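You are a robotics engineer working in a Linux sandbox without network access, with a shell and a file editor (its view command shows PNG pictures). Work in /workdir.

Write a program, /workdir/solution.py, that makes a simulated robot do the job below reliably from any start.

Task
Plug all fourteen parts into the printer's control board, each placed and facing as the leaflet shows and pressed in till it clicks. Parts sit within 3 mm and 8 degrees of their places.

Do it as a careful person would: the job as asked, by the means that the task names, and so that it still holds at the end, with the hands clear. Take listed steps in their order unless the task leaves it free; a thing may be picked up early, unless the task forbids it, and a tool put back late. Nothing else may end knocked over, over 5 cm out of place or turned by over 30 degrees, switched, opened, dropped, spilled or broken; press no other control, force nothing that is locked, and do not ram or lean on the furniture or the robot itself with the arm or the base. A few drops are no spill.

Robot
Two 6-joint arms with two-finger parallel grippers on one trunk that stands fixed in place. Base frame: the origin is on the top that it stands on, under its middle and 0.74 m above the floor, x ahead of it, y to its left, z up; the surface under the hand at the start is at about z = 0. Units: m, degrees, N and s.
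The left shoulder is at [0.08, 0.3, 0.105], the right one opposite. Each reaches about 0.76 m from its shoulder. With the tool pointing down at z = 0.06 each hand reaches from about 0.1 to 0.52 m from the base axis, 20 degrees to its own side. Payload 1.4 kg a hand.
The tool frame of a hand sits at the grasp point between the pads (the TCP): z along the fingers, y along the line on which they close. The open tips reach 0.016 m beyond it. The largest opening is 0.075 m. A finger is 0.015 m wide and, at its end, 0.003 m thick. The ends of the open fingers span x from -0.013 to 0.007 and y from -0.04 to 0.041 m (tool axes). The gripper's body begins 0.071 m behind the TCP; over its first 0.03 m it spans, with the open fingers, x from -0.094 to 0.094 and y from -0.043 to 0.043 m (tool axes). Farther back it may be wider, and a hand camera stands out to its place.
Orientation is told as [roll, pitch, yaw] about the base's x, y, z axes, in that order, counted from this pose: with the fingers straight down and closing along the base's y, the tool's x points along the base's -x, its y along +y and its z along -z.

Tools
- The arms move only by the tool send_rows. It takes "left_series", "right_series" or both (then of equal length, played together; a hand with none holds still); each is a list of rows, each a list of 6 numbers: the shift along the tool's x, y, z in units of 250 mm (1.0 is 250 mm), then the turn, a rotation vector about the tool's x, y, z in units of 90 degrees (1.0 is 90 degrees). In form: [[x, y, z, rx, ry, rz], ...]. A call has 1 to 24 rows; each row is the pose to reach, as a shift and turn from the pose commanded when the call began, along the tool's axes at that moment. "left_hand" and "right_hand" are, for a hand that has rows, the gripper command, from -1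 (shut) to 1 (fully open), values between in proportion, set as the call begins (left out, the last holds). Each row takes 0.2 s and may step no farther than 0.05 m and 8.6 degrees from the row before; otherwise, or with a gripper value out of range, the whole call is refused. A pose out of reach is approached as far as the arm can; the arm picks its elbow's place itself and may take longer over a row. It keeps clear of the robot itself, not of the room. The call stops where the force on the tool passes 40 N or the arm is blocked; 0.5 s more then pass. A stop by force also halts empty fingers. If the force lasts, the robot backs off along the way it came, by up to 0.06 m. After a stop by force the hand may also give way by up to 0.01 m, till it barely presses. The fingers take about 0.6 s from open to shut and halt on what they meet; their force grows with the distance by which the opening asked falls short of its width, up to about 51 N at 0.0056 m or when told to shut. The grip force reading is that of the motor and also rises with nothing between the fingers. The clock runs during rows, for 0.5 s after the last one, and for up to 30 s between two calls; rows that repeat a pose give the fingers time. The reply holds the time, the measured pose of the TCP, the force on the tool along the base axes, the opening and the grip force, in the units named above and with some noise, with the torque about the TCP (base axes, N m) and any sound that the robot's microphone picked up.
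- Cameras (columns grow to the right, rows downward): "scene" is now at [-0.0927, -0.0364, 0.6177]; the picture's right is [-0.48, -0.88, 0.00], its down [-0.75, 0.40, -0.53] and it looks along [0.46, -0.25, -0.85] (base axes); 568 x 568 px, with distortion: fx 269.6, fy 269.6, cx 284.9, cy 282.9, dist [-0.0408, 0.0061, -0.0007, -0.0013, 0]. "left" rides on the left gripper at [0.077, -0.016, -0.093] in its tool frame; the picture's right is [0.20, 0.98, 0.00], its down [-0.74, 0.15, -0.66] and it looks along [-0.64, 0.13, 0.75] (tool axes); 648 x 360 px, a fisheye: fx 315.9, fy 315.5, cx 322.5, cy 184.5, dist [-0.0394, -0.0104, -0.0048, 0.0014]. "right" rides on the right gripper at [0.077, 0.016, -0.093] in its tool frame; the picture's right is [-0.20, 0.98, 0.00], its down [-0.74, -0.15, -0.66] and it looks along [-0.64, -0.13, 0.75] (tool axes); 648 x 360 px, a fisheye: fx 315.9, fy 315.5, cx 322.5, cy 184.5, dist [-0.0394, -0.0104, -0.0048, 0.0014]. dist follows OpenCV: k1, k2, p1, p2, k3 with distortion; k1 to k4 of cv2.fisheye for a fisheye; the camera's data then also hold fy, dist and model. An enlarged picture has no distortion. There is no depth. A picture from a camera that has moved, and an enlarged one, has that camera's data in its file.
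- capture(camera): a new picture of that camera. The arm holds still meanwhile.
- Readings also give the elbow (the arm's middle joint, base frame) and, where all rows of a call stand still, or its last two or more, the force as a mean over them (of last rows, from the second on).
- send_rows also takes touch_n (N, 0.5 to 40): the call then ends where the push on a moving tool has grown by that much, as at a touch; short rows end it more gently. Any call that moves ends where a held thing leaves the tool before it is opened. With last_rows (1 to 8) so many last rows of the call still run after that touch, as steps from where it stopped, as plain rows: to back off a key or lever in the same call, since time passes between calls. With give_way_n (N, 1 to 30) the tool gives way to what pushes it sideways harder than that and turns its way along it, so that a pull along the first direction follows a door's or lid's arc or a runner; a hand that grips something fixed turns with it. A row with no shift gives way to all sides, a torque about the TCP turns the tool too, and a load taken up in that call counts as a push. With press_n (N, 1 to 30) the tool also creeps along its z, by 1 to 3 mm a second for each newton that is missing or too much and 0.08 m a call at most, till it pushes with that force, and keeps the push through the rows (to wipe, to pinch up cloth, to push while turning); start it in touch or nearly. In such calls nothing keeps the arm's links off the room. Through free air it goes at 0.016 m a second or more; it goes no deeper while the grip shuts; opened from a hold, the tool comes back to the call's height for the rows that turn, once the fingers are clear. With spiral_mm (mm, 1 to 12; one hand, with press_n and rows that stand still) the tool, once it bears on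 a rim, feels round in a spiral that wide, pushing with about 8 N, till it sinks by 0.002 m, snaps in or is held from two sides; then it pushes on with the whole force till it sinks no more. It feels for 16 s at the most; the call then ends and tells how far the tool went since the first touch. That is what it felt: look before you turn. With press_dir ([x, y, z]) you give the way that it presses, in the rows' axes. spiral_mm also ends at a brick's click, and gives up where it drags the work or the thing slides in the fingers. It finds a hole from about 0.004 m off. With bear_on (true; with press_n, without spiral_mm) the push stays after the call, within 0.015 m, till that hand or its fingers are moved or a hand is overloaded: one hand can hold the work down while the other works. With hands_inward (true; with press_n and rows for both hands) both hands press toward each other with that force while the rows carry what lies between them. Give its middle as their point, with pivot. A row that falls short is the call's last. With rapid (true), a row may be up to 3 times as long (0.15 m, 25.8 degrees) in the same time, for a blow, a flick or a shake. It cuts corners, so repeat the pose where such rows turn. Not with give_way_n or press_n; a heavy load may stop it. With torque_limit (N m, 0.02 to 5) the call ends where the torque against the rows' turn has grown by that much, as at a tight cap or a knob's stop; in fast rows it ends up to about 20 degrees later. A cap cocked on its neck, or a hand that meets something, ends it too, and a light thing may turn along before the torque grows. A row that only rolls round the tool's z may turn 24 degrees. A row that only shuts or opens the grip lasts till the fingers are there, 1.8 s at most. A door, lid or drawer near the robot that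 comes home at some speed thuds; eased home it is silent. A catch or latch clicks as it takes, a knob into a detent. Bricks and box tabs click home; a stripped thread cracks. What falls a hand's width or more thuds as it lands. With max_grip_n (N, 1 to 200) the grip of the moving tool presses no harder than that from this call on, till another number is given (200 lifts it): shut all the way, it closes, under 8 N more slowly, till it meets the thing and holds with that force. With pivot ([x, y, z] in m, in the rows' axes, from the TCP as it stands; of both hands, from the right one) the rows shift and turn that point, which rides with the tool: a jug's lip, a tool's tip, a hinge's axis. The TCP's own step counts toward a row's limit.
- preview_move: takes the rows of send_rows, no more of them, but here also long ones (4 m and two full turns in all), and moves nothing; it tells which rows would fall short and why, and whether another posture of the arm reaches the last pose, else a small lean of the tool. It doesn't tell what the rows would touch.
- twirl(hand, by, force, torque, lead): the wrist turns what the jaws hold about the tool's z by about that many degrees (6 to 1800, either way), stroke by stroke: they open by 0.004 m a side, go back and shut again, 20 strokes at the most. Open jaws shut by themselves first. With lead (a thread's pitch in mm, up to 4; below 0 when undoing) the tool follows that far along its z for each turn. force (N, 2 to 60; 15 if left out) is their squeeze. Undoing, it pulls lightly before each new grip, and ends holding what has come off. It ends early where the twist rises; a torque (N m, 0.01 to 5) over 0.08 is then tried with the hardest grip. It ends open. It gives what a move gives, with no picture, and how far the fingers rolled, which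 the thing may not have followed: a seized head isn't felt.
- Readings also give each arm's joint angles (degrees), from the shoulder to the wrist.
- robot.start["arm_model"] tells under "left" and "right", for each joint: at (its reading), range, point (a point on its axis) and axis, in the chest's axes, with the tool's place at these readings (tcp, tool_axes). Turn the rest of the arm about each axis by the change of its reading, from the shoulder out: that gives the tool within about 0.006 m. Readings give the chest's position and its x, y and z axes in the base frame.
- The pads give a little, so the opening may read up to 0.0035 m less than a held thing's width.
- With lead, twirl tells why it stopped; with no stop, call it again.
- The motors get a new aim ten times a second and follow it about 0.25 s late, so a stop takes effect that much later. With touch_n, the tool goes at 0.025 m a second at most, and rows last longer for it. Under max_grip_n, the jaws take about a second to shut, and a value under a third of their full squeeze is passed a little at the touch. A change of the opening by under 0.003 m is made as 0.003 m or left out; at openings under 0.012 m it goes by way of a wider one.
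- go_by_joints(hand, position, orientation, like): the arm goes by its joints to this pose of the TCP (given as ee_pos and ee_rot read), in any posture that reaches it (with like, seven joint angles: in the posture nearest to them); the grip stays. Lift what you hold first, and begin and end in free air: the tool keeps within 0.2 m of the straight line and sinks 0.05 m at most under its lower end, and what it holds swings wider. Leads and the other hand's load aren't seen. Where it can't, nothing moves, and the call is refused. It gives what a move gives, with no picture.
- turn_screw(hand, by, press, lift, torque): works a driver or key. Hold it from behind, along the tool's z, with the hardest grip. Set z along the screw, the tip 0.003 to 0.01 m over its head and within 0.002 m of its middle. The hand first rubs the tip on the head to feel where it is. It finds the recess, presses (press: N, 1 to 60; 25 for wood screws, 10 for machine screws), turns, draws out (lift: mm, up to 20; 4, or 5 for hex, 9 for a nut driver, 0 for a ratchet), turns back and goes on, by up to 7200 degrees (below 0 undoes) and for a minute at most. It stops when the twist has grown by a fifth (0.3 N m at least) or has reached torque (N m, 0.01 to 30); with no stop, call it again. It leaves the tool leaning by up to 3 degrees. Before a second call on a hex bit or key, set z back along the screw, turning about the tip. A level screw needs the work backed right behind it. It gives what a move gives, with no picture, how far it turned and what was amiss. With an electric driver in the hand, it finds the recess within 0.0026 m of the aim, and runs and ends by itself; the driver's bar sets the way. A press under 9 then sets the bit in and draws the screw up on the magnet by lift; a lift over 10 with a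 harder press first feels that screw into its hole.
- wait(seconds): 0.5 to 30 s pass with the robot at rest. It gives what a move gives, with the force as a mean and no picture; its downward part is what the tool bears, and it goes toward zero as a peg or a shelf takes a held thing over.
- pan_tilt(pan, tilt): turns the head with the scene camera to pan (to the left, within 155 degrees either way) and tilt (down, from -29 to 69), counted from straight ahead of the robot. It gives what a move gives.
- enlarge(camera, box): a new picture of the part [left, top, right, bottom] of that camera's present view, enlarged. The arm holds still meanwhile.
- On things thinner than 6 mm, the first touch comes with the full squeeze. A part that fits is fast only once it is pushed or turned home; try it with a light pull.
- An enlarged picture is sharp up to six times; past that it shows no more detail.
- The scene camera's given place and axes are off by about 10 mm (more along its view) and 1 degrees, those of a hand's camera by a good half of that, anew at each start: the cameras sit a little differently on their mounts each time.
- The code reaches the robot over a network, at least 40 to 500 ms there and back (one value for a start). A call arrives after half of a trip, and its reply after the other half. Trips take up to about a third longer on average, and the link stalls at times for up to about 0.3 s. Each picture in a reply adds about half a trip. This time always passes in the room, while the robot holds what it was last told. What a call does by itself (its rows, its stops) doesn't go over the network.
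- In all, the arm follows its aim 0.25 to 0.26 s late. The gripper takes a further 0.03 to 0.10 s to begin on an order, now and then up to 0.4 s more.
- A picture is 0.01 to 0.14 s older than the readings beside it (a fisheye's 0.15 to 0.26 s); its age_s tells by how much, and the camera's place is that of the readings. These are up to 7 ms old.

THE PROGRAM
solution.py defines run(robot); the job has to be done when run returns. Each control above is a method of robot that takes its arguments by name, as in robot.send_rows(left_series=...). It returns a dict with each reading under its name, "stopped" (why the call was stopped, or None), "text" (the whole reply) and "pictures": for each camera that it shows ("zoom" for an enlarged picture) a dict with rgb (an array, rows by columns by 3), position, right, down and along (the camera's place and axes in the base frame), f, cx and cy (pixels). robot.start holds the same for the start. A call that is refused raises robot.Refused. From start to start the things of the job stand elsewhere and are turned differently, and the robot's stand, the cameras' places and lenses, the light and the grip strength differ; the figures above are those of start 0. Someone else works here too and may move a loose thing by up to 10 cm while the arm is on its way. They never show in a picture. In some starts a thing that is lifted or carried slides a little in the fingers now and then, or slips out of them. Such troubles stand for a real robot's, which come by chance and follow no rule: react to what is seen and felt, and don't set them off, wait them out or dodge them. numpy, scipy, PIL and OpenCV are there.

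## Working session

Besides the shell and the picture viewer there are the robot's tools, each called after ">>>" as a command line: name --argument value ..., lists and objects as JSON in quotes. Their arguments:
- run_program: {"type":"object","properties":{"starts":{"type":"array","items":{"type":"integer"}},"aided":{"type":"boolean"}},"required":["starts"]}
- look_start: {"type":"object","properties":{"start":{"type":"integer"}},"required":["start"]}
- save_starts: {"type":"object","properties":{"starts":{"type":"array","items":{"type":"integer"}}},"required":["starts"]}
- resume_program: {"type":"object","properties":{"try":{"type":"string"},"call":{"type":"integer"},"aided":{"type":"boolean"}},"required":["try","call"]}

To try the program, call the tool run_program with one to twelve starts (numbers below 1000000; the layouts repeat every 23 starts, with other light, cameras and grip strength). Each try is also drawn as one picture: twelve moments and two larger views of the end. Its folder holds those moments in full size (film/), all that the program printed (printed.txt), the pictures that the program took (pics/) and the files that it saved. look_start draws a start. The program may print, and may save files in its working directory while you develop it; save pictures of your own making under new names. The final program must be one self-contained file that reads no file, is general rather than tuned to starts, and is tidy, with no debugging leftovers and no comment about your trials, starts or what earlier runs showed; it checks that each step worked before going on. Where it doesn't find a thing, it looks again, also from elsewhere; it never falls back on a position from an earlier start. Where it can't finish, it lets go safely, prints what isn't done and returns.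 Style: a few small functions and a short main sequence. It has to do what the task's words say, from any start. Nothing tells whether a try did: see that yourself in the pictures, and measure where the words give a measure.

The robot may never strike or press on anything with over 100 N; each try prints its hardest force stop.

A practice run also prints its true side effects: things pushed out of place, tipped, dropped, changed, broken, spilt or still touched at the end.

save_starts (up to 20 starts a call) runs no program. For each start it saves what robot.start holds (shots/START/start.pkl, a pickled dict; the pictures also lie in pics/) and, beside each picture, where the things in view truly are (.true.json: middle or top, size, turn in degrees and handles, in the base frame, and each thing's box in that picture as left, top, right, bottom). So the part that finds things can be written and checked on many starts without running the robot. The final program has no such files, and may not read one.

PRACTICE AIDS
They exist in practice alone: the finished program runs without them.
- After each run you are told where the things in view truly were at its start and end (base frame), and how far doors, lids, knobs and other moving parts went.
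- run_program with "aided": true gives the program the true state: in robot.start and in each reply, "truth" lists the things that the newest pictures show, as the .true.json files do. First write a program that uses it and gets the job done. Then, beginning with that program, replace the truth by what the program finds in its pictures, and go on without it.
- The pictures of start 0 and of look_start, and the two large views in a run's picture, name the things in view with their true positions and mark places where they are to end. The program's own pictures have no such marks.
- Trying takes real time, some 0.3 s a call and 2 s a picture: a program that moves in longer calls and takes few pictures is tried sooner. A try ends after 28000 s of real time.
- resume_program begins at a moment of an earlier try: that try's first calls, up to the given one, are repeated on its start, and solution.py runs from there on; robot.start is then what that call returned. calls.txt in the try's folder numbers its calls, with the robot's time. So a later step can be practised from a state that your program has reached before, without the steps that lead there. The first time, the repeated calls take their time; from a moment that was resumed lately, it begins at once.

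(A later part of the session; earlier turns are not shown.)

```bash
cd /workdir && cat src/c_room.py src/d_arm.py src/e_plan.py
```

```text
# ---------------------------------------------------------------- keeping clear

def finger_points():
    """Points on the fingers: x, y, z, and the side to which each goes as the fingers open."""
    points = []
    for level in (15.7, 13, 10, 7, 4, 0, -4, -8, -12, -16, -21, -26, -31, -36, -42, -48, -55):
        _, near, far, inner, outer = (np.interp(-level, -FINGER[:, 0], column) for column in FINGER.T)
        points += [(x, side * y, level, side) for x, y, side in grid((near, -2, far), (inner, outer), (-1, 1))]
        points += [(far, side * (inner + outer) / 2, level, side) for side in (-1, 1)]
    return np.array(points)


HAND = finger_points()
TIPS = np.array([(5.3, 0, 15.7, 1), (-5.6, 0, 15.7, 1)]).T
BODY = np.vstack([grid(np.linspace(-96, 76, 10), np.linspace(-45, 45, 5), (-69,)),
                  *[grid((x,), np.linspace(-45, 45, 5), (z,))
                    for x, z in ((-94, -54), (-105, -64), (93, -78), (110, -100), (118, -130))],
                  grid((-90, -44, 0), (-42, 0, 42), (-100, -135, -170, -205))])
PAD, TIP = np.array([0, 0, 11.0]), np.array([0, 0, 15.7])
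SPOT = np.array([500, 900])


class Room:
    """Height maps of the given things, the leaflets, the trays and the robot's stand."""

    def __init__(self, origin, things):
        stand = [disc("grey", 0, 0, 0, 20, 55), disc("grey", 0, 0, 0, 700, 30)]
        for y in (-300, 300):
            stand += [block("grey", 60, y, 0, 22, 76, 204), disc("grey", 65, y, 0, 150, 45)]
        trays = [block("grey", 200, y, 0, 62, 370, 250) for y in (-620, 620)]
        solids = [v - origin for _, v in stand] + [v for _, v in trays]
        solids += [place(T, v) for shape, T in things for v in shape.corners]
        self.height = np.zeros(2 * SPOT, np.float32)
        self.height[:] = np.maximum(np.arange(2 * SPOT[0]) - SPOT[0] - 212, 0)[:, None] * 1.4
        for v in sorted(solids, key=lambda v: v[:, 2].max()):
            hull = cv2.convexHull(np.rint(v[:, 1::-1] + SPOT[::-1]).astype(np.int32))
            cv2.fillConvexPoly(self.height, hull, float(v[:, 2].max()))
        self.maps = {}

    def under(self, points, margin):
        """The greatest height within a margin of each point; with a margin below 0, the least."""
        if margin not in self.maps:
            grow = cv2.dilate if margin > 0 else cv2.erode
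            self.maps[margin] = grow(self.height, np.ones((2 * abs(margin) + 1,) * 2, np.uint8))
        cell = np.clip(np.rint(points[..., :2]).astype(int) + SPOT, 0, 2 * SPOT - 1)
        return self.maps[margin][cell[..., 0], cell[..., 1]]

    def above(self, poses, points, margin):
        """How far these points stay above everything, at each of the poses."""
        world = points @ poses[..., :3, :3].swapaxes(-1, -2) + poses[..., None, :3, 3]
        return (world[..., 2] - self.under(world, margin)).min(-1)

    def clearance(self, tools, opening, margin):
        points = HAND[:, :3] + np.multiply.outer(np.multiply.outer(opening, HAND[:, 3]), (0, 0.5, 0))
        return np.minimum(self.above(tools, points, margin), self.above(tools, BODY, 15) - 3)

    def free_spots(self, foot):
        """Level places with room round them, and how unhandy each is for an arm that stands there."""
        spots = grid(range(-185, 170, 20), range(-320, 321, 20), [0])
        spots[:, 2] = self.under(spots, 28)
        spots = spots[spots[:, 2] - self.under(spots, -28) < 0.5]
        return spots, abs(norm(spots - foot[:3, 3], axis=1) - 270) / 8

    def hides(self, eyes, target):
        """Whether anything stands between each eye and the target."""
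        rays = target + (eyes - target)[:, None] * np.linspace(0.05, 1, 60)[:, None]
        return (rays[..., 2] < self.under(rays, 1)).any(1)


# ---------------------------------------------------------------- arms

# Each joint's place on the link before it, its axis, how far it is used, and its dead band.
JOINTS = [((0, 0, 0), 2), ((20, 0, 105), 1), ((0, 0, 264), 1), ((245, 0, 60), 1), ((74, 0, 0), 2), ((0, 0, 0), 0)]
LOW, HIGH = np.radians([(-140, -84, -84, -85, -84, -114), (140, 114, 80, 85, 84, 114)])
SPARE = 3 * DEGREE
FRICTION = np.radians([0.35, 1.0, -0.9, 0.6, 0.6, 0.55])
STIFFNESS = np.array([80, 80, 80, 10, 10, 10]) * 1000
# Dying shakes, which leave each joint in the middle of its dead band.
SHAKE, SHORT_SHAKE = (np.outer([*np.repeat(np.linspace(1.8, 0.6, n) * (-1) ** np.arange(n), 2), 0, 0], FRICTION)
                      for n in (11, 5))
FLANGE = pose(spin(1, 90), (166.3, 0, -44))
# How large the errors may be of the foot, the joints' zeros, their sag and the camera's mount.
DOUBTS = np.r_[[30, 30, 8], np.repeat([1.5, 2], [3, 6]) * DEGREE, np.array([0.01, 0.5, 0.5, 1, 1, 1]) * DEGREE,
               np.repeat([4, 0.6 * DEGREE], 3)]
LOOKS = np.array([pose(spin(2, yaw) @ spin(1, lean) @ spin(0, roll) @ DOWN)
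                  for yaw, lean, roll in grid(range(0, 360, 15), range(-40, 31, 10), range(-40, 41, 20))])


class Hitch(Exception):
    """A step didn't work, so look again."""


def links(q):
    T, frames = np.eye(4), []
    for (at, axis), a in zip(JOINTS, np.moveaxis(q, -1, 0)):
        M, i, j = np.zeros(np.shape(a) + (4, 4)) + shift(at), (axis + 1) % 3, (axis + 2) % 3
        M[..., i, i], M[..., j, j], M[..., j, i], M[..., i, j] = np.cos(a), np.cos(a), np.sin(a), -np.sin(a)
        T = T @ M
        frames.append(T)
    return frames


def forward(q):
    return links(q)[-1] @ FLANGE


@np.errstate(invalid="ignore")
def backward(T):
    """The joint angles for each pose of the tool, NaN where it is too far."""
    W = np.moveaxis(T @ inv(FLANGE), (-2, -1), (0, 1))
    q1 = np.arctan2(W[1, 3], W[0, 3])
    out, side = np.cos(q1) * W[0] + np.sin(q1) * W[1], np.cos(q1) * W[1] - np.sin(q1) * W[0]
    pitch = np.arctan2(-W[2, 0], out[0])
    x, z = out[3] - 20 - 74 * np.cos(pitch), W[2, 3] - 105 + 74 * np.sin(pitch)
    span, upper, fore = np.hypot(x, z), 264, np.hypot(245, 60)
    q2 = np.arctan2(x, z) - np.arccos((span ** 2 + upper ** 2 - fore ** 2) / (2 * span * upper))
    q3 = np.arccos((span ** 2 - upper ** 2 - fore ** 2) / (2 * upper * fore)) - np.arctan2(245, 60)
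    return np.stack([q1, q2, q3, pitch - q2 - q3, np.arcsin(side[0]), np.arctan2(-side[2], side[1])], -1)


def slack(q, errors):
    """How far each joint truly is from its reading: its zero, and its sag under the hand's weight."""
    frames = links(q)
    weight = (frames[-1] @ FLANGE @ [-40, 0, -100, 1])[..., :3]
    levers = [np.cross(T[..., :3, axis], weight - T[..., :3, 3])[..., 2] for T, (_, axis) in zip(frames, JOINTS)]
    return errors[6:12] - errors[12:18] * np.stack(levers, -1) / 100


def raised(q, degrees):
    """The posture with the forearm lifted, the hand's slope kept as far as the wrist allows."""
    lift = degrees * DEGREE
    elbow = np.clip(q[2] + 50 * DEGREE, 0, lift)
    return q + [0, (elbow - lift) / 2, -elbow, np.clip(HIGH[3] - q[3], 0, (lift + elbow) / 2), 0, 0]


def lifted(tools, height):
    """The poses moved up, along the pads."""
    moved, y = tools.copy(), tools[..., :3, 1]
    moved[..., :3, 3] += height * unit(UP - y * y[..., 2:])
    return moved


def steps(postures):
    """The postures of the rows that lead through the given ones."""
    if np.isnan(postures).any():
        raise Hitch("out of reach")
    rows = []
    for a, b in zip(postures, postures[1:]):
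        fine = np.linspace(a, b, 21)
        T = forward(fine)
        size = max(max(norm(A[:3, 3] - B[:3, 3]) / 40, angle(A, B) / 7.5) for A, B in zip(T, T[1:]))
        rows += list(np.linspace(a, b, int(size * 20) + 2)[1:])
    return np.array(rows)


def clicks_in(reply):
    """How many more latches were heard to take than to let go."""
    heard = "".join(line for line in reply["text"].splitlines() if line.startswith("heard"))
    return heard.count("snap") + heard.count("click") - heard.count("pop")


class Arm:
    """One arm, with a model of how its readings differ from where it truly is."""

    def __init__(self, robot, side, origin):
        self.robot, self.side = robot, side
        self.base = shift((60, 300 if side == "left" else -300, 0))
        self.foot, self.errors = shift(-origin) @ self.base, np.zeros(len(DOUBTS))
        self.sightings, self.touches = [], []
        self.note(robot.start)
        self.aim, self.load, self.clicks = self.q, np.zeros((1, 3)), 0
        self.gains = white_balance(robot.start["pictures"][side]["rgb"])
        self.wide = Picture(robot.start["pictures"][side], 1)
        self.mount = inv(self.base @ forward(self.q)) @ self.wide.told

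    def note(self, reply):
        roll, pitch, yaw = reply[self.side + "_ee_rot"]
        T = pose(spin(2, yaw) @ spin(1, pitch) @ spin(0, roll) @ DOWN, np.array(reply[self.side + "_ee_pos"]) * 1000)
        self.q, self.opening = backward(inv(self.base) @ T), reply[self.side + "_opening"] * 1000
        return reply

    def tool(self, q=None, errors=None):
        """Where the tool truly is at these readings."""
        q, errors = self.q if q is None else q, self.errors if errors is None else errors
        return self.foot @ nudge(errors[:6]) @ forward(q + slack(q, errors))

    def lens(self, errors=None):
        """The camera's pose on the tool."""
        return nudge((self.errors if errors is None else errors)[18:]) @ self.mount

    def solve(self, T, spare=SPARE):
        """The readings that put the tool at each pose, NaN where there are none."""
        q = backward(inv(self.foot @ nudge(self.errors[:6])) @ T)
        q = q - slack(q - slack(q, self.errors), self.errors)
        return np.where(((q > LOW - spare) & (q < HIGH + spare)).all(-1, keepdims=True), q, np.nan)

    def leaning(self, T, point, forces):
        """How far beyond its place each joint has to aim for a point on the tool at T to push with each force."""
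        q = self.solve(T)
        frames = [self.foot @ nudge(self.errors[:6]) @ link for link in links(q + slack(q, self.errors))]
        levers = [np.cross(F[:3, axis], place(T, point) - F[:3, 3]) for F, (_, axis) in zip(frames, JOINTS)]
        return forces @ np.transpose(levers) / STIFFNESS

    def picture(self, things, *ball):
        """A picture of the hand's camera, enlarged to a ball if its centre and radius are given."""
        if not ball:
            data = self.robot.capture(camera=self.side)["pictures"][self.side]
        else:
            self.wide.camera = self.tool() @ self.lens()
            data = self.robot.enlarge(camera=self.side, box=self.wide.box(*ball))["pictures"]["zoom"]
        picture = Picture(data, self.gains)
        self.q = backward(inv(self.base) @ picture.told @ inv(self.mount))
        picture.camera = self.tool() @ self.lens()
        picture.things = [(fingers(round(self.opening)), self.tool()), *things]
        return picture

    def sight(self, camera, information):
        """Learn from a picture in which the bench showed where the camera was."""
        spread = np.linalg.inv(information / 10 + np.eye(6) / 1e4) + np.diag(np.repeat([0.3, 0.1 * DEGREE], 3) ** 2)
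        self.sightings.append((self.q, inv(camera), np.linalg.inv(np.linalg.cholesky(spread))))
        self.refit()

    def refit(self):
        """Fit the model to where the camera was seen to be, and to the heights at which the fingertips touched."""
        postures, seen, weights = map(np.array, zip(*self.sightings))

        def misfit(x):
            errors = x * DOUBTS
            misses = [offset(T, BENCH.centre) for T in self.tool(postures, errors) @ self.lens(errors) @ seen]
            gaps = [(place(self.tool(q, errors), TIP)[2] - height) / 0.3 for q, height in self.touches]
            return np.r_[np.einsum("ijk,ik->ij", weights, misses).ravel(), gaps, x]

        self.errors = least_squares(misfit, self.errors / DOUBTS, loss="soft_l1", f_scale=2, max_nfev=20).x * DOUBTS

    def send(self, postures, opening=None):
        """Lead the arm through the postures."""
        rows, options = steps([self.aim, *postures]), {}
        if opening is not None:
            options[self.side + "_hand"] = float(np.clip(opening / 37.5 - 1, -1, 1))
        for k in range(0, len(rows), 24):
            moves = inv(forward(self.aim)) @ forward(rows[k:k + 24])
            options[self.side + "_series"] = [(offset(T) / np.repeat([250, np.pi / 2], 3)).tolist() for T in moves]
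            try:
                reply = self.note(self.robot.send_rows(**options))
            except self.robot.Refused as refusal:
                raise Hitch(refusal) from refusal
            self.aim, self.clicks = rows[k:k + 24][-1], self.clicks + clicks_in(reply)
            if reply["stopped"]:
                self.aim = self.q
                raise Hitch(reply["stopped"])

    def fingers_to(self, opening):
        self.send([self.aim], opening)

    def miss(self, T):
        return place(self.tool(), PAD) - place(T, PAD)

    def glide(self, T, pace=5):
        """Go straight to a pose, each joint aiming ahead by its dead band."""
        start = self.tool(self.aim)
        move = offset(inv(start) @ T)
        shares = np.linspace(0, 1, int(max(norm(move[:3]) / pace, norm(move[3:]) / DEGREE / 3)) + 2)[1:]
        path = self.solve(np.array([start @ nudge(move * share) for share in [*shares, 1, 1, 1]]))
        self.send([*path + np.clip(6 * (path[-1] - self.aim), -abs(FRICTION), abs(FRICTION)), path[-1]])

    def reach(self, T):
        """Go down to a pose in two stages; the second makes up for what friction left missing in the first."""
        self.glide(lifted(T, 12))
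        self.aim = self.q
        self.glide(T)

    def settle(self, T, within):
        """Come to rest at a nearby pose in free air."""
        for trust in (1, 0.6, 0.5, 0.5):
            self.send(self.solve(T) + SHAKE)
            self.aim = self.aim + trust * (self.q - self.aim)
            if norm(self.miss(T) * [1, 1, 0.4]) < within:
                break

    def travel(self, room, goal, opening=None, shake=SHORT_SHAKE):
        """Go to a posture, lifted on the way as far as is needed to keep the hand and its load clear."""
        def cost(way):
            tools = self.tool(way)
            clear = np.minimum(room.clearance(tools, 75, 15), room.above(tools, self.load, 15))
            return len(way) + np.clip(20 - clear, 0, 50).sum()

        ways = [steps([self.aim, *[raised(self.aim, lift)] * 2, *[raised(goal, lift)] * 2, goal])
                for lift in (3, 6, 10, 15, 22, 30)]
        self.send([*min([steps([self.aim, goal]), *ways], key=cost), goal, *goal + shake], opening)
        self.aim = self.q
        if abs(self.q - goal).max() > 6 * DEGREE:
            raise Hitch("the arm fell short")

    def views(self, room, target, away):
        """The postures from which the camera sees a point that far beyond the hand, and the ways to the camera."""
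        tools = shift(target) @ LOOKS @ shift((0, 0, -away))
        q, eyes = self.solve(tools, 0), (tools @ self.lens())[:, :3, 3]
        ok = np.nonzero(np.isfinite(q[:, 0]))[0]
        ok = ok[(room.clearance(tools[ok], 75, 8) > 10) & ~room.hides(eyes[ok], target)]
        return q[ok], unit(eyes[ok] - target)


# ---------------------------------------------------------------- planning

HOVER = 35
SLOPES = 6 * 72
# The orientations in which a part can rest, with their costs: upright, lying, on its head.
FACES = [(0, np.eye(3)), *[(200, spin(axis, a)) for axis in (0, 1) for a in (-90, 90)], (400, spin(0, 180))]
Move = namedtuple("Move", "tool hold width opening goal plugs")


@cache
def grasps(kind):
    """All ways to hold a part: the tool's pose in the part's frame, the width, a cost and the number of its slope."""
    found, offsets = [], grid(range(-9, 4, 3), np.arange(5, 16 + kind.radius))
    for axis, y in enumerate(np.eye(3)):
        ticks = [np.arange(-size / 2 + 0.4, size / 2, 1.2) for size in kind.size]
        cells = grid(*ticks[:axis], [0], *ticks[axis + 1:])
        at = (cells + kind.centre)[:, None]
        within = ((at >= kind.body[:, 0]) & (at <= kind.body[:, 1]) | (y > 0)).all(2)
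        ends = [np.where(within, s * kind.body[:, k, axis], -99).max(1) for k, s in enumerate((-1, 1))]
        for side, slope in product((0, 1), range(0, 360, 5)):
            z, closing = spin(axis, slope) @ ([1, 0, 0] if axis == 2 else -UP), y * (-1) ** side
            R = np.stack([np.cross(closing, z), closing, z], 1)
            x, deep = np.moveaxis(cells @ R[:, ::2] + offsets[:, None], -1, 0)
            inset = np.minimum(np.minimum(15.7 - deep, 5.3 - x), 0.75 * (x + 5.6) + 0.66 * (15.7 - deep))
            outer = [np.where(inset > -1.8, end, -99).max(1) for end in ends]
            pads = [(inset > 0) & (deep > 0) & (end > most[:, None] - 0.8) for end, most in zip(ends, outer)]
            area = 1.44 * np.minimum(pads[0].sum(1), pads[1].sum(1))
            for k in np.nonzero((area > 17) & (np.where(pads[0], inset, 0).max(1) > 1.8) & (outer[0] > -99))[0]:
                at = kind.centre * (1 - y) + y * (outer[1][k] - outer[0][k]) / 2 - R[:, ::2] @ offsets[k]
                middles = [cells[pad[k]].mean(0) for pad in pads]
                cost = 600 / min(area[k], 90) + norm(sum(middles) * [2, 2, 0.5]) / 2 + 2 * norm(middles[0] - middles[1])
                found.append((pose(R, at), outer[0][k] + outer[1][k], cost, (2 * axis + side) * 72 + slope // 5))
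    return [np.array(column) for column in zip(*found)]


def cheapest(costs, groups, count):
    """The numbers of the cheapest few of each group, the cheapest first."""
    order = np.argsort(costs)
    return order[np.tril(groups[order] == groups[order, None]).sum(1) <= count]


def reaches(arm, tools):
    return np.isfinite(arm.solve(tools, 0) + arm.solve(lifted(tools, HOVER), 0))[..., 0]


def strain(arm, tools):
    """A cost for a bent wrist, infinite out of reach."""
    return np.where(reaches(arm, tools), abs(arm.solve(tools)) @ [0, 0, 0, 3, 3, 3], np.inf)


def resting(kind, face):
    """The part's pose as it rests on a face, with its middle over the origin."""
    T = pose(FACES[face][1]) @ shift(-kind.centre)
    return shift(-UP * place(T, kind.points)[:, 2].min()) @ T


class Planner:
    """Finds moves for a part at the pose T, among the things in the room. The whims vary the choice of grasp."""

    def __init__(self, arm, room, kind, T, seat, whims):
        self.arm, self.room, self.kind, self.T, self.seat = arm, room, kind, T, seat
        self.holds, self.widths, costs, self.slopes = grasps(kind)
        edgewise = (kind is CARD) & (self.widths > 10)
        self.costs, self.places = costs + whims[self.slopes] + 1000 * edgewise, {}

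    def picks(self, tools):
        """Which of the grasps can be made with the tool at these poses: numbers, costs, tools and openings."""
        skew = np.arccos(np.clip(((self.T @ self.holds) * tools)[:, :3, 1].sum(1), -1, 1)) / DEGREE
        k = np.nonzero(tools[:, 2, 2] < -0.7)[0]
        k = k[reaches(self.arm, tools[k])]
        shut = self.room.clearance(tools[k], self.widths[k], 1)
        k, shut = k[shut > 0.3], shut[shut > 0.3]
        extra, openings = np.full(len(k), np.inf), np.zeros(len(k))
        for gap, margin, cost in ((7, 5, 0), (4.5, 2, 8), (2.5, 1, 20)):
            opening = np.maximum(self.widths[k] + 2 * gap + skew[k] * self.kind.radius / 50, 13)
            j = np.nonzero(np.isinf(extra))[0]
            j = j[self.room.clearance(tools[k[j]], opening[j], margin) > 0.3]
            extra[j], openings[j] = cost + skew[k[j]] / 2, opening[j]
        over_rim = self.room.clearance(tools[k], openings, 1) > shut + 1.5
        extra += 15 * over_rim * np.maximum(4 - shut, 0) + 60 * (1 + tools[k, 2, 2])
        ok = np.isfinite(extra)
        return k[ok], (self.costs[k] + extra)[ok], tools[k[ok]], openings[ok]

    def best_goal(self, k, goals, costs, margin, play=0):
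        """The cheapest of the goals to which grasp k can take the part, but for some play in height; or None."""
        tools = shift(play * UP) @ goals @ self.holds[k]
        costs = costs + strain(self.arm, tools)
        j = np.argsort(costs)[:min(np.isfinite(costs).sum(), 200)]
        for opening in (self.widths[k] + 2 * margin + 5, self.widths[k]):
            j = j[self.room.clearance(tools[j], opening, margin) > 0.5]
        return goals[j[0]] if len(j) else None

    def plug_in(self, k, costs):
        """The cheapest way to plug the part in with one of the grasps k: cost, which, goal."""
        j = np.nonzero(self.holds[k, 2, 2] < -0.98)[0]
        holds, widths, ways = self.holds[k[j]], self.widths[k[j]], [(np.inf, None, None)]
        for seat in self.seat @ self.kind.turns if len(j) else ():
            tools = seat @ holds
            clear = np.minimum(*[self.room.clearance(tools, widths + gaps, 1) for gaps in (0, 7)])
            total = (costs[j] + 3000 * (1 + holds[:, 2, 2]) + strain(self.arm, tools) + angle(seat, self.T) / 30
                     + np.where(clear < 0, np.inf, 15 * np.maximum(4.5 - clear, 0)))
            ways.append((total.min(), j[total.argmin()], seat))
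        return min(ways, key=lambda way: way[0])

    def tilts(self, k, costs, face):
        """The ways to set the part on a face, as (cost, which grasp, face, tilt); a little tilt rights itself."""
        (price, R), kind, holds = FACES[face], self.kind, self.holds[k]
        held, sizes = face == 0 and kind in HOLDERS, abs(R) @ kind.size
        topples = np.degrees(np.arctan2(sizes[:2].min(), sizes[2]))
        price, most = price + 500 * (topples < 22 and not held), 5 * int(topples / 9) if face else 10
        for axis, tilt in product(R[:2], range(-most, most + 1, 5)):
            lean = nudge(np.r_[0, 0, 0, axis * tilt * DEGREE], UP * kind.depth / 2)
            lean = shift(R[2] * ((kind.points @ R[2]).min() - (place(lean, kind.points) @ R[2]).min())) @ lean
            rows = (resting(kind, face) @ lean @ holds)[:, 2]
            ok = (abs(holds[:, :3, 1] @ axis) > 0.9) & (rows[:, 2] < -0.7) & (rows @ TIPS > 5 * held).all(1)
            for j in np.nonzero(ok)[0][cheapest(costs[ok], self.slopes[k[ok]], 3)]:
                yield costs[j] + price + tilt ** 2 / 8 + 60 * (1 + rows[j, 2]), j, face, lean

    def set_down(self, k, costs, faces):
        """The cheapest way to set the part on one of the faces with one of the grasps k: cost, which, goal."""
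        options = [option for face in faces for option in self.tilts(k, costs, face)]
        for cost, j, face, lean in sorted(options, key=lambda option: option[0]):
            held = face == 0 and self.kind in HOLDERS
            if face not in self.places:
                self.places[face] = self.holders() if held else self.free_places(face)
            poses, prices = self.places[face]
            goal = self.best_goal(k[j], poses @ lean, prices, *((1, 2.5) if held else (5, 0)))
            if goal is not None:
                return cost, j, goal
        return np.inf, None, None

    def onward(self, face):
        """The best grasps of the part as it rests on a face, with the cost of what they lead to."""
        rows = (resting(self.kind, face) @ self.holds)[:, 2]
        k = np.nonzero((abs(rows[:, 1]) < 0.05) & (rows[:, 2] < -0.76) & (rows @ TIPS > 0.5).all(1))[0]
        costs = self.costs + 300 * (1 + self.holds[:, 2, 2])
        for best in k[cheapest(costs[k], self.slopes[k], 1)[:4]]:
            alike = k[self.slopes[k] == self.slopes[best]]
            cost, j, goal = self.set_down(alike, costs[alike], [0]) if face else self.plug_in(alike, costs[alike])
            yield (best, costs[best] + 300) if goal is None else (alike[j], cost)

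    def holders(self):
        """The part's poses in the empty holders, with costs."""
        poses = np.array([pose(spin(2, yaw), slot) for slot in HOLDERS[self.kind] for yaw in (-90, 90)])
        poses = poses[self.room.under(poses[:, :3, 3], 14) < 20]
        return poses, norm(poses[:, :3, 3] - self.arm.foot[:3, 3], axis=1) / 20

    def free_places(self, face):
        """The part's poses on a face in free, level places from which it can be taken on, with costs."""
        room = self.room
        spots, costs = room.free_spots(self.arm.foot)
        costs += norm(spots - self.T[:3, 3], axis=1) / 40
        best, T = np.argsort(costs)[:50], resting(self.kind, face)
        poses = np.array([pose(spin(2, yaw), spot) @ T for spot in spots[best] for yaw in range(0, 360, 15)])
        onward = [np.where(room.clearance(poses @ self.holds[k], self.widths[k] + 14, 6) > 0, cost, np.inf)
                  + strain(self.arm, poses @ self.holds[k]) for k, cost in self.onward(face)]
        costs = np.repeat(costs[best], 24) + np.min(onward, 0)
        return poses[np.isfinite(costs)], costs[np.isfinite(costs)]

    def attempts(self):
        """The tool's poses for all grasps: square to the part, then ever more askew, so that the fingers turn it."""
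        tools, pivot = self.T @ self.holds, place(self.T, UP * self.kind.depth / 2)
        righted = nudge(np.r_[0, 0, 0, np.cross(self.T[:3, 2], UP)], pivot) @ tools
        yield [righted] * int(self.T[2, 2] > 0.96) or [tools]
        for rolls, yaws in (((-10, 0, 10), (-20, 0, 20)), ((-22, 22), (-35, -15, 0, 15, 35))):
            yield [tools @ nudge(np.radians([0, 0, 0, roll, 0, yaw]), PAD) for roll, yaw in product(rolls, yaws)]

    def next_move(self):
        """Into the socket, else upright, else to a handier place."""
        for attempt in self.attempts():
            k, costs, tools, openings = map(np.concatenate, zip(*map(self.picks, attempt)))
            _, j, goal = self.plug_in(k, costs)
            plugs = goal is not None
            if not plugs:
                _, j, goal = self.set_down(k, costs, range(len(FACES)))
            if goal is not None:
                return Move(tools[j], self.holds[k[j]], self.widths[k[j]], openings[j], goal, plugs)
        raise Hitch("the fingers can't get at the part")
```

```bash
cd /workdir && cat src/f_look.py src/g_job.py src/h_main.py
```

```text
# ---------------------------------------------------------------- looking

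# How far the case may be from where it is thought to be: it can slide and turn, but stays on the mat.
SLIDING = (4, 4, 1, 0.3, 0.3, 2)


class Job:
    """The working arm and the idle one, and what is known of the case and the parts."""

    def __init__(self, robot):
        self.robot, self.loose, self.seated = robot, list(STOCK), []
        self.gains = white_balance(robot.start["pictures"]["scene"]["rgb"])
        self.case, self.world = np.eye(4), shift((-300, 0, 0))
        self.world = inv(slide(self.head_picture(), BENCH, np.eye(4), (100, 45, 15, 5))) @ self.world
        self.origin = inv(self.world)[:3, 3] * (1 - UP)
        self.arm, self.idle = sorted((Arm(robot, side, self.origin) for side in ("left", "right")),
                                     key=lambda arm: norm(arm.foot[:3, 3]))
        self.random = np.random.default_rng(0)

    def fixed(self):
        """The mat, the case and the parts that are plugged in."""
        return [(GROUND, np.eye(4)), (CASE, self.case), *[(kind, self.case @ seat) for kind, seat in self.seated]]

    def room(self, *more):
        return Room(self.origin, [*self.fixed(), *self.loose, *more])

    def unknown_room(self):
        """A room in which parts may lie anywhere."""
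        return self.room((Shape([block("grey", 10, 0, 0, 55, 400, 800)]), np.eye(4)))

    def head_picture(self, box=None):
        reply = self.robot.enlarge(camera="scene", box=box) if box else self.robot.capture(camera="scene")
        picture = Picture(reply["pictures"]["zoom" if box else "scene"], self.gains)
        picture.camera, picture.things = self.world @ picture.told, self.fixed()
        return picture


def calibrate(job):
    """Look at the bench from very different postures to learn the arm's errors."""
    arm, room = job.arm, job.unknown_room()
    options = np.vstack([arm.views(room, target, 65)[0] for target in grid((-20, 40), (-60, 0, 60), [56])])
    options = options[((arm.tool(options) @ arm.lens())[:, 2, 2] < -0.7) & (options[:, 1] > -45 * DEGREE)]
    chosen = [options[norm(options - [options[:, 0].mean(), 0, 0, 1.4, 0, 0], axis=1).argmin()]]
    while len(chosen) < 11:
        chosen.append(options[norm((options[:, None] - chosen) * [1, 1, 1, 1, 2, 0.6], axis=2).min(1).argmax()])
    while chosen:
        nearest = abs(np.array(chosen) - arm.q).max(1).argmin() if arm.sightings else 0
        with suppress(Hitch):
            arm.travel(room, chosen.pop(nearest), 75)
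            picture = arm.picture([])
            T = slide(picture, BENCH, np.eye(4), (12, 4) if len(arm.sightings) < 4 else ())
            T, information, match = fit([picture], BENCH, T, (12, 8, 5, 3, 2, 1, 1), (15, 4))
            if match > 0.3:
                arm.sight(inv(T) @ picture.camera, information)
    if len(arm.sightings) < 4:
        raise Hitch("the hand's camera doesn't find the board")
    job.origin = (arm.base[:3, 3] - arm.foot[:3, 3] - arm.errors[:3]) * (1 - UP)


def touch_down(job):
    """Touch a free spot, to learn how far the fingertips are from the camera."""
    arm, room = job.arm, job.room()
    spots, costs = room.free_spots(arm.foot)
    for spot in spots[np.argsort(costs + norm(spots, axis=1) / 40)[:30:10]]:
        tools = np.array([pose(spin(2, yaw) @ DOWN, spot + TIP) for yaw in range(0, 360, 30)])
        tool = tools[np.argmin(strain(arm, tools) - 10 * room.clearance(tools, 20, 8))]
        with suppress(Hitch):
            arm.travel(room, arm.solve(lifted(tool, HOVER)), 20, SHAKE)
            arm.reach(lifted(tool, -6))
            touch, miss = (arm.q, spot[2] - 0.2), arm.miss(tool)[2]
            arm.glide(lifted(tool, HOVER), 8)
            if abs(miss) < 4.5:
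                arm.touches.append(touch)
                return arm.refit()


def park(job):
    """Take the arms out of the head's view and each other's way."""
    for arm, swing in ((job.idle, 20), (job.arm, 115)):
        goal = np.radians([np.sign(arm.base[1, 3]) * swing, 0, 8, 80, 0, 0])
        if abs(arm.q - goal).max() > 5 * DEGREE:
            arm.travel(job.room() if arm.touches else job.unknown_room(), goal, 75, SHAKE[-2:])


def gather(job, pictures, regions, kinds):
    """The parts that the pictures show, each let down along its line of sight till it rests on something."""
    wanted = Counter(kind for kind, _ in STEPS if kind in kinds) - Counter(kind for kind, _ in job.seated)
    seen = [(*result, kind, picture) for picture, points in zip(pictures, regions)
            for kind in wanted for result in spot(picture, kind, points)]
    bare, parts = Room(job.origin, job.fixed()), []
    for odds, area, T, kind, picture in sorted(seen, key=lambda result: -result[0]):
        poses = np.array([shift(unit(T[:3, 3] - picture.camera[:3, 3]) * far) @ T for far in range(-40, 30)])
        T = poses[np.argmax([*(bare.above(poses, kind.points, -1)[:-1] < 0), True])]
        if wanted[kind] and odds > max(80, area / 2) and all(apart((kind, T), part) > 13 for part in parts):
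            wanted[kind] -= 1
            parts.append((kind, T))
    return parts


def apart(*parts):
    return norm(np.subtract(*[place(T, kind.centre) for kind, T in parts]))


def region(centre, half):
    xs, ys = (np.arange(c - h, c + h, 2) for c, h in zip(centre, half))
    return grid(xs[xs < 214], ys, [15]).reshape(-1, len(ys), 3)


def find_case(job, wide, tiles):
    """Correct the head's pictures by the mat, then find the case in them."""
    T = slide(wide, GROUND, np.eye(4), (5,))
    job.world = inv(fit(tiles, GROUND, T, (14, 9, 6, 4, 2.5, 1.5), (15, 1.5))[0]) @ job.world
    for picture in (wide, *tiles):
        picture.camera = job.world @ picture.told
    fits = [fit(tiles, CASE, T, (6, 4, 2.5, 1.5), SLIDING)
            for T in (job.case, slide(wide, CASE, job.case, (35, 15, 10, 10, 4)))]
    job.case = level(max(fits, key=lambda result: result[2])[0])
    for picture in tiles:
        picture.things = job.fixed()


def survey(job):
    """Find the case and the loose parts from the head. A known part stays where it agrees, or may be hidden."""
    park(job)
    wide, centres = job.head_picture(), grid([0], (-270, 0, 270), [0])
    tiles = [job.head_picture(wide.box(centre, 270)) for centre in centres]
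    find_case(job, wide, tiles)
    seen = gather(job, tiles, [region(centre, (230, 155)) for centre in centres], KINDS - {FAN})
    new = [part for part in seen if all(old[0] is not part[0] or apart(old, part) > 20 for old in job.loose)]
    job.loose.sort(key=lambda old: min([apart(old, part) for part in seen if part[0] is old[0]], default=0))
    known, job.loose = new + job.loose, []
    for part in known:
        if sum(kind is part[0] for kind, _ in job.loose + job.seated) < sum(kind is part[0] for kind, _ in STEPS):
            job.loose.append(part)


def sweep(job, kind, near):
    """Search with the hand's camera, which also sees behind things, and yield the poses of what it finds."""
    arm, room = job.arm, job.unknown_room()
    for target in sorted(grid((-130, 0, 130), range(-350, 351, 140), [56]), key=lambda target: norm(target - near)):
        q, ways = arm.views(room, target, 65)
        with suppress(Hitch):
            if len(q):
                arm.travel(room, q[np.argmin(abs(q - arm.q).max(1) - 4 * ways[:, 2])], 75)
                yield from (T for _, T in gather(job, [arm.picture(job.fixed())], [region(target, (130, 130))], {kind}))


def close_picture(job, kind, T, earlier):
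    """A close picture of the part, from a side from which the earlier ones don't show it."""
    arm, centre = job.arm, place(T, kind.centre)
    q, ways = arm.views(job.room(), centre, 60)
    if not len(q):
        raise Hitch("no view of the part")
    had = np.reshape([unit(picture.camera[:3, 3] - centre) for picture in earlier], (-1, 3))
    shown = np.maximum(abs(ways @ T[:3, 1:3]), abs(had @ T[:3, 1:3]).max(0, initial=0))
    costs = (5 * abs(ways[:, 2] - 0.8) + 15 * np.maximum(ways @ had.T - 0.75, 0).sum(1)
             + 5 * np.maximum(0.55 - shown, 0).sum(1) * (len(kind.turns) == 1) * len(had)
             + 2 * np.maximum(-0.6 - q[:, 1], 0) + abs(q - arm.q) @ [1, 1, 1, 0.7, 0.7, 0.5])
    arm.travel(job.room((kind, T)), q[np.argmin(costs + job.random.uniform(0, 0.4, len(q)))], 75)
    return arm.picture(job.fixed(), centre, kind.radius + 16)


def locate(pictures, kind, guess):
    """The part's pose in two close pictures."""
    first, second = (guesses(picture, kind, place(guess, kind.centre), 12, 4) for picture in pictures)
    centre = crossing(pictures, [place(poses[0], kind.centre) for poses in (first, second)])
    poses = [shift(centre - place(T, kind.centre)) @ T for T in (guess, *first, *second)]
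    odds, area, T = best_poses(pictures, kind, poses)[0]
    if odds < max(60, area / 4):
        raise Hitch("the part isn't there")
    return min(T @ kind.turns, key=lambda T: angle(T, guess))


def rested(room, kind, T, eye):
    """The pose squared up on what the part rests on, if it lies flat; it is moved along the line of sight."""
    centre = place(T, kind.centre)
    flat = nudge(np.r_[0, 0, 0, np.cross(T[:3, :3] @ np.rint(T[2, :3]), UP)], centre) @ T
    gap, ray = room.above(flat, kind.points, -1), centre - eye
    return shift(-gap * ray / ray[2]) @ flat if abs(T[2, :3]).max() > 0.993 and abs(gap) < 3 else T


def look(job, kind, guess):
    """The part's pose, from close by. More pictures are taken while it is in doubt which way round it is."""
    pictures = [close_picture(job, kind, guess, [])]
    pictures.append(close_picture(job, kind, guess, pictures))
    T, eye = locate(pictures, kind, guess), np.mean([picture.camera[:3, 3] for picture in pictures], 0)
    if len(kind.turns) == 1:
        odds = sum(rate_flips(picture, kind, T) for picture in pictures)
        while np.diff(np.sort(odds))[-1] < 30 and len(pictures) < 4:
            pictures.append(close_picture(job, kind, T, pictures))
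            odds += rate_flips(pictures[-1], kind, T)
        T = T @ kind.flips[odds.argmax()]
    return rested(Room(job.origin, job.fixed()), kind, T, eye)


def candidates(job, kind, last):
    """Yield where a part of this kind may be: where one is known, where the head sees one, where the hand does."""
    def known():
        job.loose.sort(key=lambda part: (part[0] is not kind, apart(part, (kind, last))))
        while job.loose and job.loose[0][0] is kind:
            yield job.loose.pop(0)[1]

    for T in known():
        yield (last := T)
        job.loose.append((kind, T))
        break
    survey(job)
    yield from known()
    yield from sweep(job, kind, last[:3, 3])


def find(job, kind, last):
    """The pose of the loose part of this kind nearest to the last one, taken off the list; None if there is none."""
    for guess in candidates(job, kind, last):
        with suppress(Hitch):
            return look(job, kind, guess)
    return None


# ---------------------------------------------------------------- handling

# The sideways forces with which a part feels for its socket, and the downward ones that press it home, in N.
SWAYS, PRESSES = (2.5, 3.5, 4.5), (8, 13, 18, 23, 28, 32)


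def let_go(job, width):
    """Open as wide as there is room for, and draw the hand up."""
    arm, room = job.arm, job.room()
    arm.load = np.zeros((1, 3))
    wide = room.clearance(arm.tool(), width + 14, 2) > min(room.clearance(arm.tool(), width + 6, 2), 1) - 0.5
    arm.fingers_to(max(width + (14 if wide else 6), 13))
    arm.glide(lifted(arm.tool(), HOVER), 8)


def take(job, kind, move):
    """Grip the part and lift it. For a low grip the fingertips go down till they touch."""
    arm, room = job.arm, job.room()
    low = room.clearance(move.tool, move.opening, 0) < 2
    arm.travel(job.room((kind, move.tool @ inv(move.hold))), arm.solve(lifted(move.tool, HOVER)), move.opening, SHAKE)
    arm.reach(lifted(move.tool, -1.5 * low))
    if norm(arm.miss(move.tool)) < 6:
        arm.fingers_to(0)
    if not -4 < arm.opening - move.width < 2.5:
        let_go(job, move.opening - 6)
        raise Hitch("the fingers didn't get the part")
    arm.load = place(inv(move.hold), kind.points[::8])
    arm.glide(lifted(move.tool, HOVER), 8)


def put(job, tool, width):
    """Set the held part down."""
    job.arm.travel(job.room(), job.arm.solve(lifted(tool, HOVER)), None, SHAKE)
    job.arm.reach(lifted(tool, -2))
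    let_go(job, width)


def in_hand(picture, tool, kind, hold):
    """The pose of the held part, which may have slid or turned between the pads."""
    closing = abs(hold[:3, 1])
    slides = [tool @ nudge(np.array([0, 0, deep, 0, tilt * DEGREE, 0]), PAD) @ inv(hold)
              for deep, tilt in product((0, 5), (0, -12, 12))]
    fits = [fit([picture], kind, T, (3, 2, 1, 0.6, 0.4), np.r_[1.5 - 0.7 * closing, 2 + 2 * closing]) for T in slides]
    odds, areas = np.transpose([rate([picture], kind, T) for T, _, _ in fits])
    scores = odds / (areas[0] + 1) + [2 * match for _, _, match in fits] + 0.15 * (np.arange(len(fits)) == 0)
    T = fits[scores.argmax()][0]
    flips = rate_flips(picture, kind, T)
    if len(kind.turns) == 1 and flips[3] > flips[0] + 100:
        raise Hitch("the part is held the wrong way round")
    return T


def aim(job, kind, move, seat):
    """From one picture of the held part over its seat on the case or the mat, the pose of the tool that seats it."""
    arm = job.arm
    shape, was, doubt = (CASE, job.case, SLIDING) if move.plugs else (GROUND, np.eye(4), (1, 0.3))
    picture = arm.picture(job.fixed() + job.loose, place(was @ seat, UP * 25), 55)
    T = in_hand(picture, arm.tool(), kind, move.hold)
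    picture.things.append((kind, T))
    fits = [fit([picture], shape, was, (*wide, 3, 2, 1, 0.6), doubt) for wide in ((), (7, 5))]
    seen, _, match = max(fits, key=lambda result: result[2])
    if move.plugs:
        if match < 0.25:
            raise Hitch("the board isn't where it was")
        job.case = level(seen)
    tool = seen @ seat @ inv(T) @ arm.tool()
    if np.isnan(arm.solve(tool)).any() or job.room().clearance(tool, move.width, 0) < -5:
        raise Hitch("the part has slid too far in the fingers")
    return tool


def wiggle(arm, tool, point, sway):
    """Push a point on the tool down lightly, twisting to and fro about it while a sideways push circles round."""
    turns = np.radians(np.arange(45, 721, 45))
    size = sway * np.minimum(np.minimum(turns, turns[-1] - turns) / 2, 1)
    twists = [nudge(np.r_[np.zeros(5), a], place(tool, point)) @ tool for a in size * np.sin(1.5 * turns) / 100]
    forces = np.stack([size * np.cos(turns), size * np.sin(turns), np.full(len(turns), -4.5)], 1)
    arm.send(arm.solve(np.array(twists)) + arm.leaning(tool, point, forces))


def press(arm, tool, point, depth):
    """Push straight down, ever more firmly, till a latch clicks. Says whether the part is down in its socket."""
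    clicks, q, inside = arm.clicks, arm.solve(tool), False
    with suppress(Hitch):
        for force in PRESSES:
            arm.send(q + arm.leaning(tool, point, np.outer(np.subtract(force, (3, 1, 0, 0)), -UP)))
            *aside, height = arm.miss(tool)
            inside = norm(aside) < 7 and -8 < height < depth - 2.5 - force / 9
            if arm.clicks > clicks or norm(aside) > 7 or height < -8 or force > 15 and height > depth - 1.5:
                break
    arm.send(np.linspace(arm.aim, q, 4)[[1, 2, 3, 3]])
    return inside or arm.clicks > clicks


def work_in(arm, kind, move, tool):
    """Work the part into its holder, or into its socket and press it home. Says whether it is in."""
    clicks, point = arm.clicks, inv(move.hold)[:3, 3]
    with suppress(Hitch):
        arm.glide(tool, 3)
        for sway in SWAYS:
            if arm.miss(tool)[2] > kind.depth - 3.5:
                wiggle(arm, tool, point, sway)
    *aside, height = arm.miss(tool)
    if move.plugs and norm(aside) < 4 and arm.clicks <= clicks:
        return press(arm, tool, point, kind.depth)
    arm.send([arm.solve(tool)] * 2)
    return arm.clicks > clicks or norm(aside) < 4 and height < kind.depth - 2.5


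def insert(job, kind, move):
    """Put the held part into its socket or holder, and let go of it once it is in."""
    arm, seat = job.arm, inv(job.case) @ move.goal if move.plugs else move.goal
    arm.travel(job.room(), arm.solve(lifted(move.goal @ move.hold, HOVER)))
    for attempt in range(3):
        tool = shift(job.random.normal(0, 0.5 * attempt, 3) * (1 - UP)) @ aim(job, kind, move, seat)
        arm.glide(lifted(tool, kind.depth + 4.5))
        arm.settle(lifted(tool, kind.depth + 4.5), 0.8)
        if work_in(arm, kind, move, tool):
            return let_go(job, move.width)
        arm.glide(lifted(tool, HOVER))
        arm.send(arm.aim + SHORT_SHAKE)
        arm.aim = arm.q
    raise Hitch("the part doesn't go in")


def push_home(job, kind, seat):
    """Press a part that stands in its socket home with the shut fingertips."""
    arm, T = job.arm, job.case @ seat
    tools = np.array([T @ pose(spin(2, yaw) @ DOWN, UP * kind.size[2] + TIP) for yaw in range(0, 360, 90)])
    tool = tools[strain(arm, tools).argmin()]
    arm.travel(job.room((kind, T)), arm.solve(lifted(tool, HOVER)), 0, SHAKE)
    arm.reach(tool)
    press(arm, tool, TIP, kind.depth)
    arm.glide(lifted(tool, HOVER), 8)


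def carry_out(job, kind, move):
    """Make a move. After a hitch, a part that is still held goes back to where it came from."""
    arm = job.arm
    try:
        take(job, kind, move)
        if move.plugs or move.goal[2, 2] > 0.9 and kind in HOLDERS:
            insert(job, kind, move)
        else:
            put(job, move.goal @ move.hold, move.width)
    except Hitch:
        with suppress(Hitch):
            if arm.load.any() and arm.opening > 1.5:
                put(job, move.tool, move.width)
        if arm.load.any() or arm.opening < 10:
            let_go(job, move.width)
        raise


# ---------------------------------------------------------------- the job

def in_socket(kind, T, seat):
    """Whether the part stands in this seat's socket, facing the right way."""
    *aside, height = place(T, kind.centre) - place(seat, kind.centre)
    return norm(aside) < 4 and height < kind.depth - 0.5 and min(angle(T @ turned, seat) for turned in kind.turns) < 15


def work_on(job, kind, seat):
    """Move a part of this kind till it clicks in, or stands in its socket and won't. Says whether it is in."""
    clicks, last, hitches, pushes, shaken = job.arm.clicks, job.case @ seat, 0, 0, False
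    for attempt in range(16):
        try:
            if shaken:
                survey(job)
            last, shaken = find(job, kind, last), False
            if last is None:
                return False
            if in_socket(kind, last, job.case @ seat):
                pushes += 1
                push_home(job, kind, seat)
            else:
                whims = job.random.uniform(0, 10 * hitches + 10 * max(attempt - 3, 0), SLOPES)
                move = Planner(job.arm, job.room(), kind, last, job.case @ seat, whims).next_move()
                carry_out(job, kind, move)
                last = move.goal
        except Hitch:
            hitches, shaken = hitches + 1, True
        if job.arm.clicks > clicks or pushes == 2:
            return True
        job.loose.append((kind, last))
    return False


def install(job, kind, seat):
    """Plug in a part and look at it. Says whether its socket is filled."""
    if not work_on(job, kind, seat):
        return False
    with suppress(Hitch):
        if not in_socket(kind, look(job, kind, job.case @ seat), job.case @ seat):
            print(f"A {kind.name} doesn't seem to sit as the leaflet shows.")
    job.seated.append((kind, seat))
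    return True


def run(robot):
    job, left = Job(robot), STEPS
    try:
        calibrate(job)
        survey(job)
        touch_down(job)
        for _ in range(2):
            left = [(kind, seat) for kind, seat in left if not install(job, kind, seat)]
        for kind, seat in job.seated:
            if job.arm.clicks < len(job.seated):
                with suppress(Hitch):
                    push_home(job, kind, seat)
        park(job)
    except Hitch as hitch:
        print("Stopped:", hitch)
    print(f"{job.arm.clicks} of {len(STEPS)} parts clicked home.")
    if left:
        print("Not plugged in:", ", ".join(kind.name for kind, _ in left))
```

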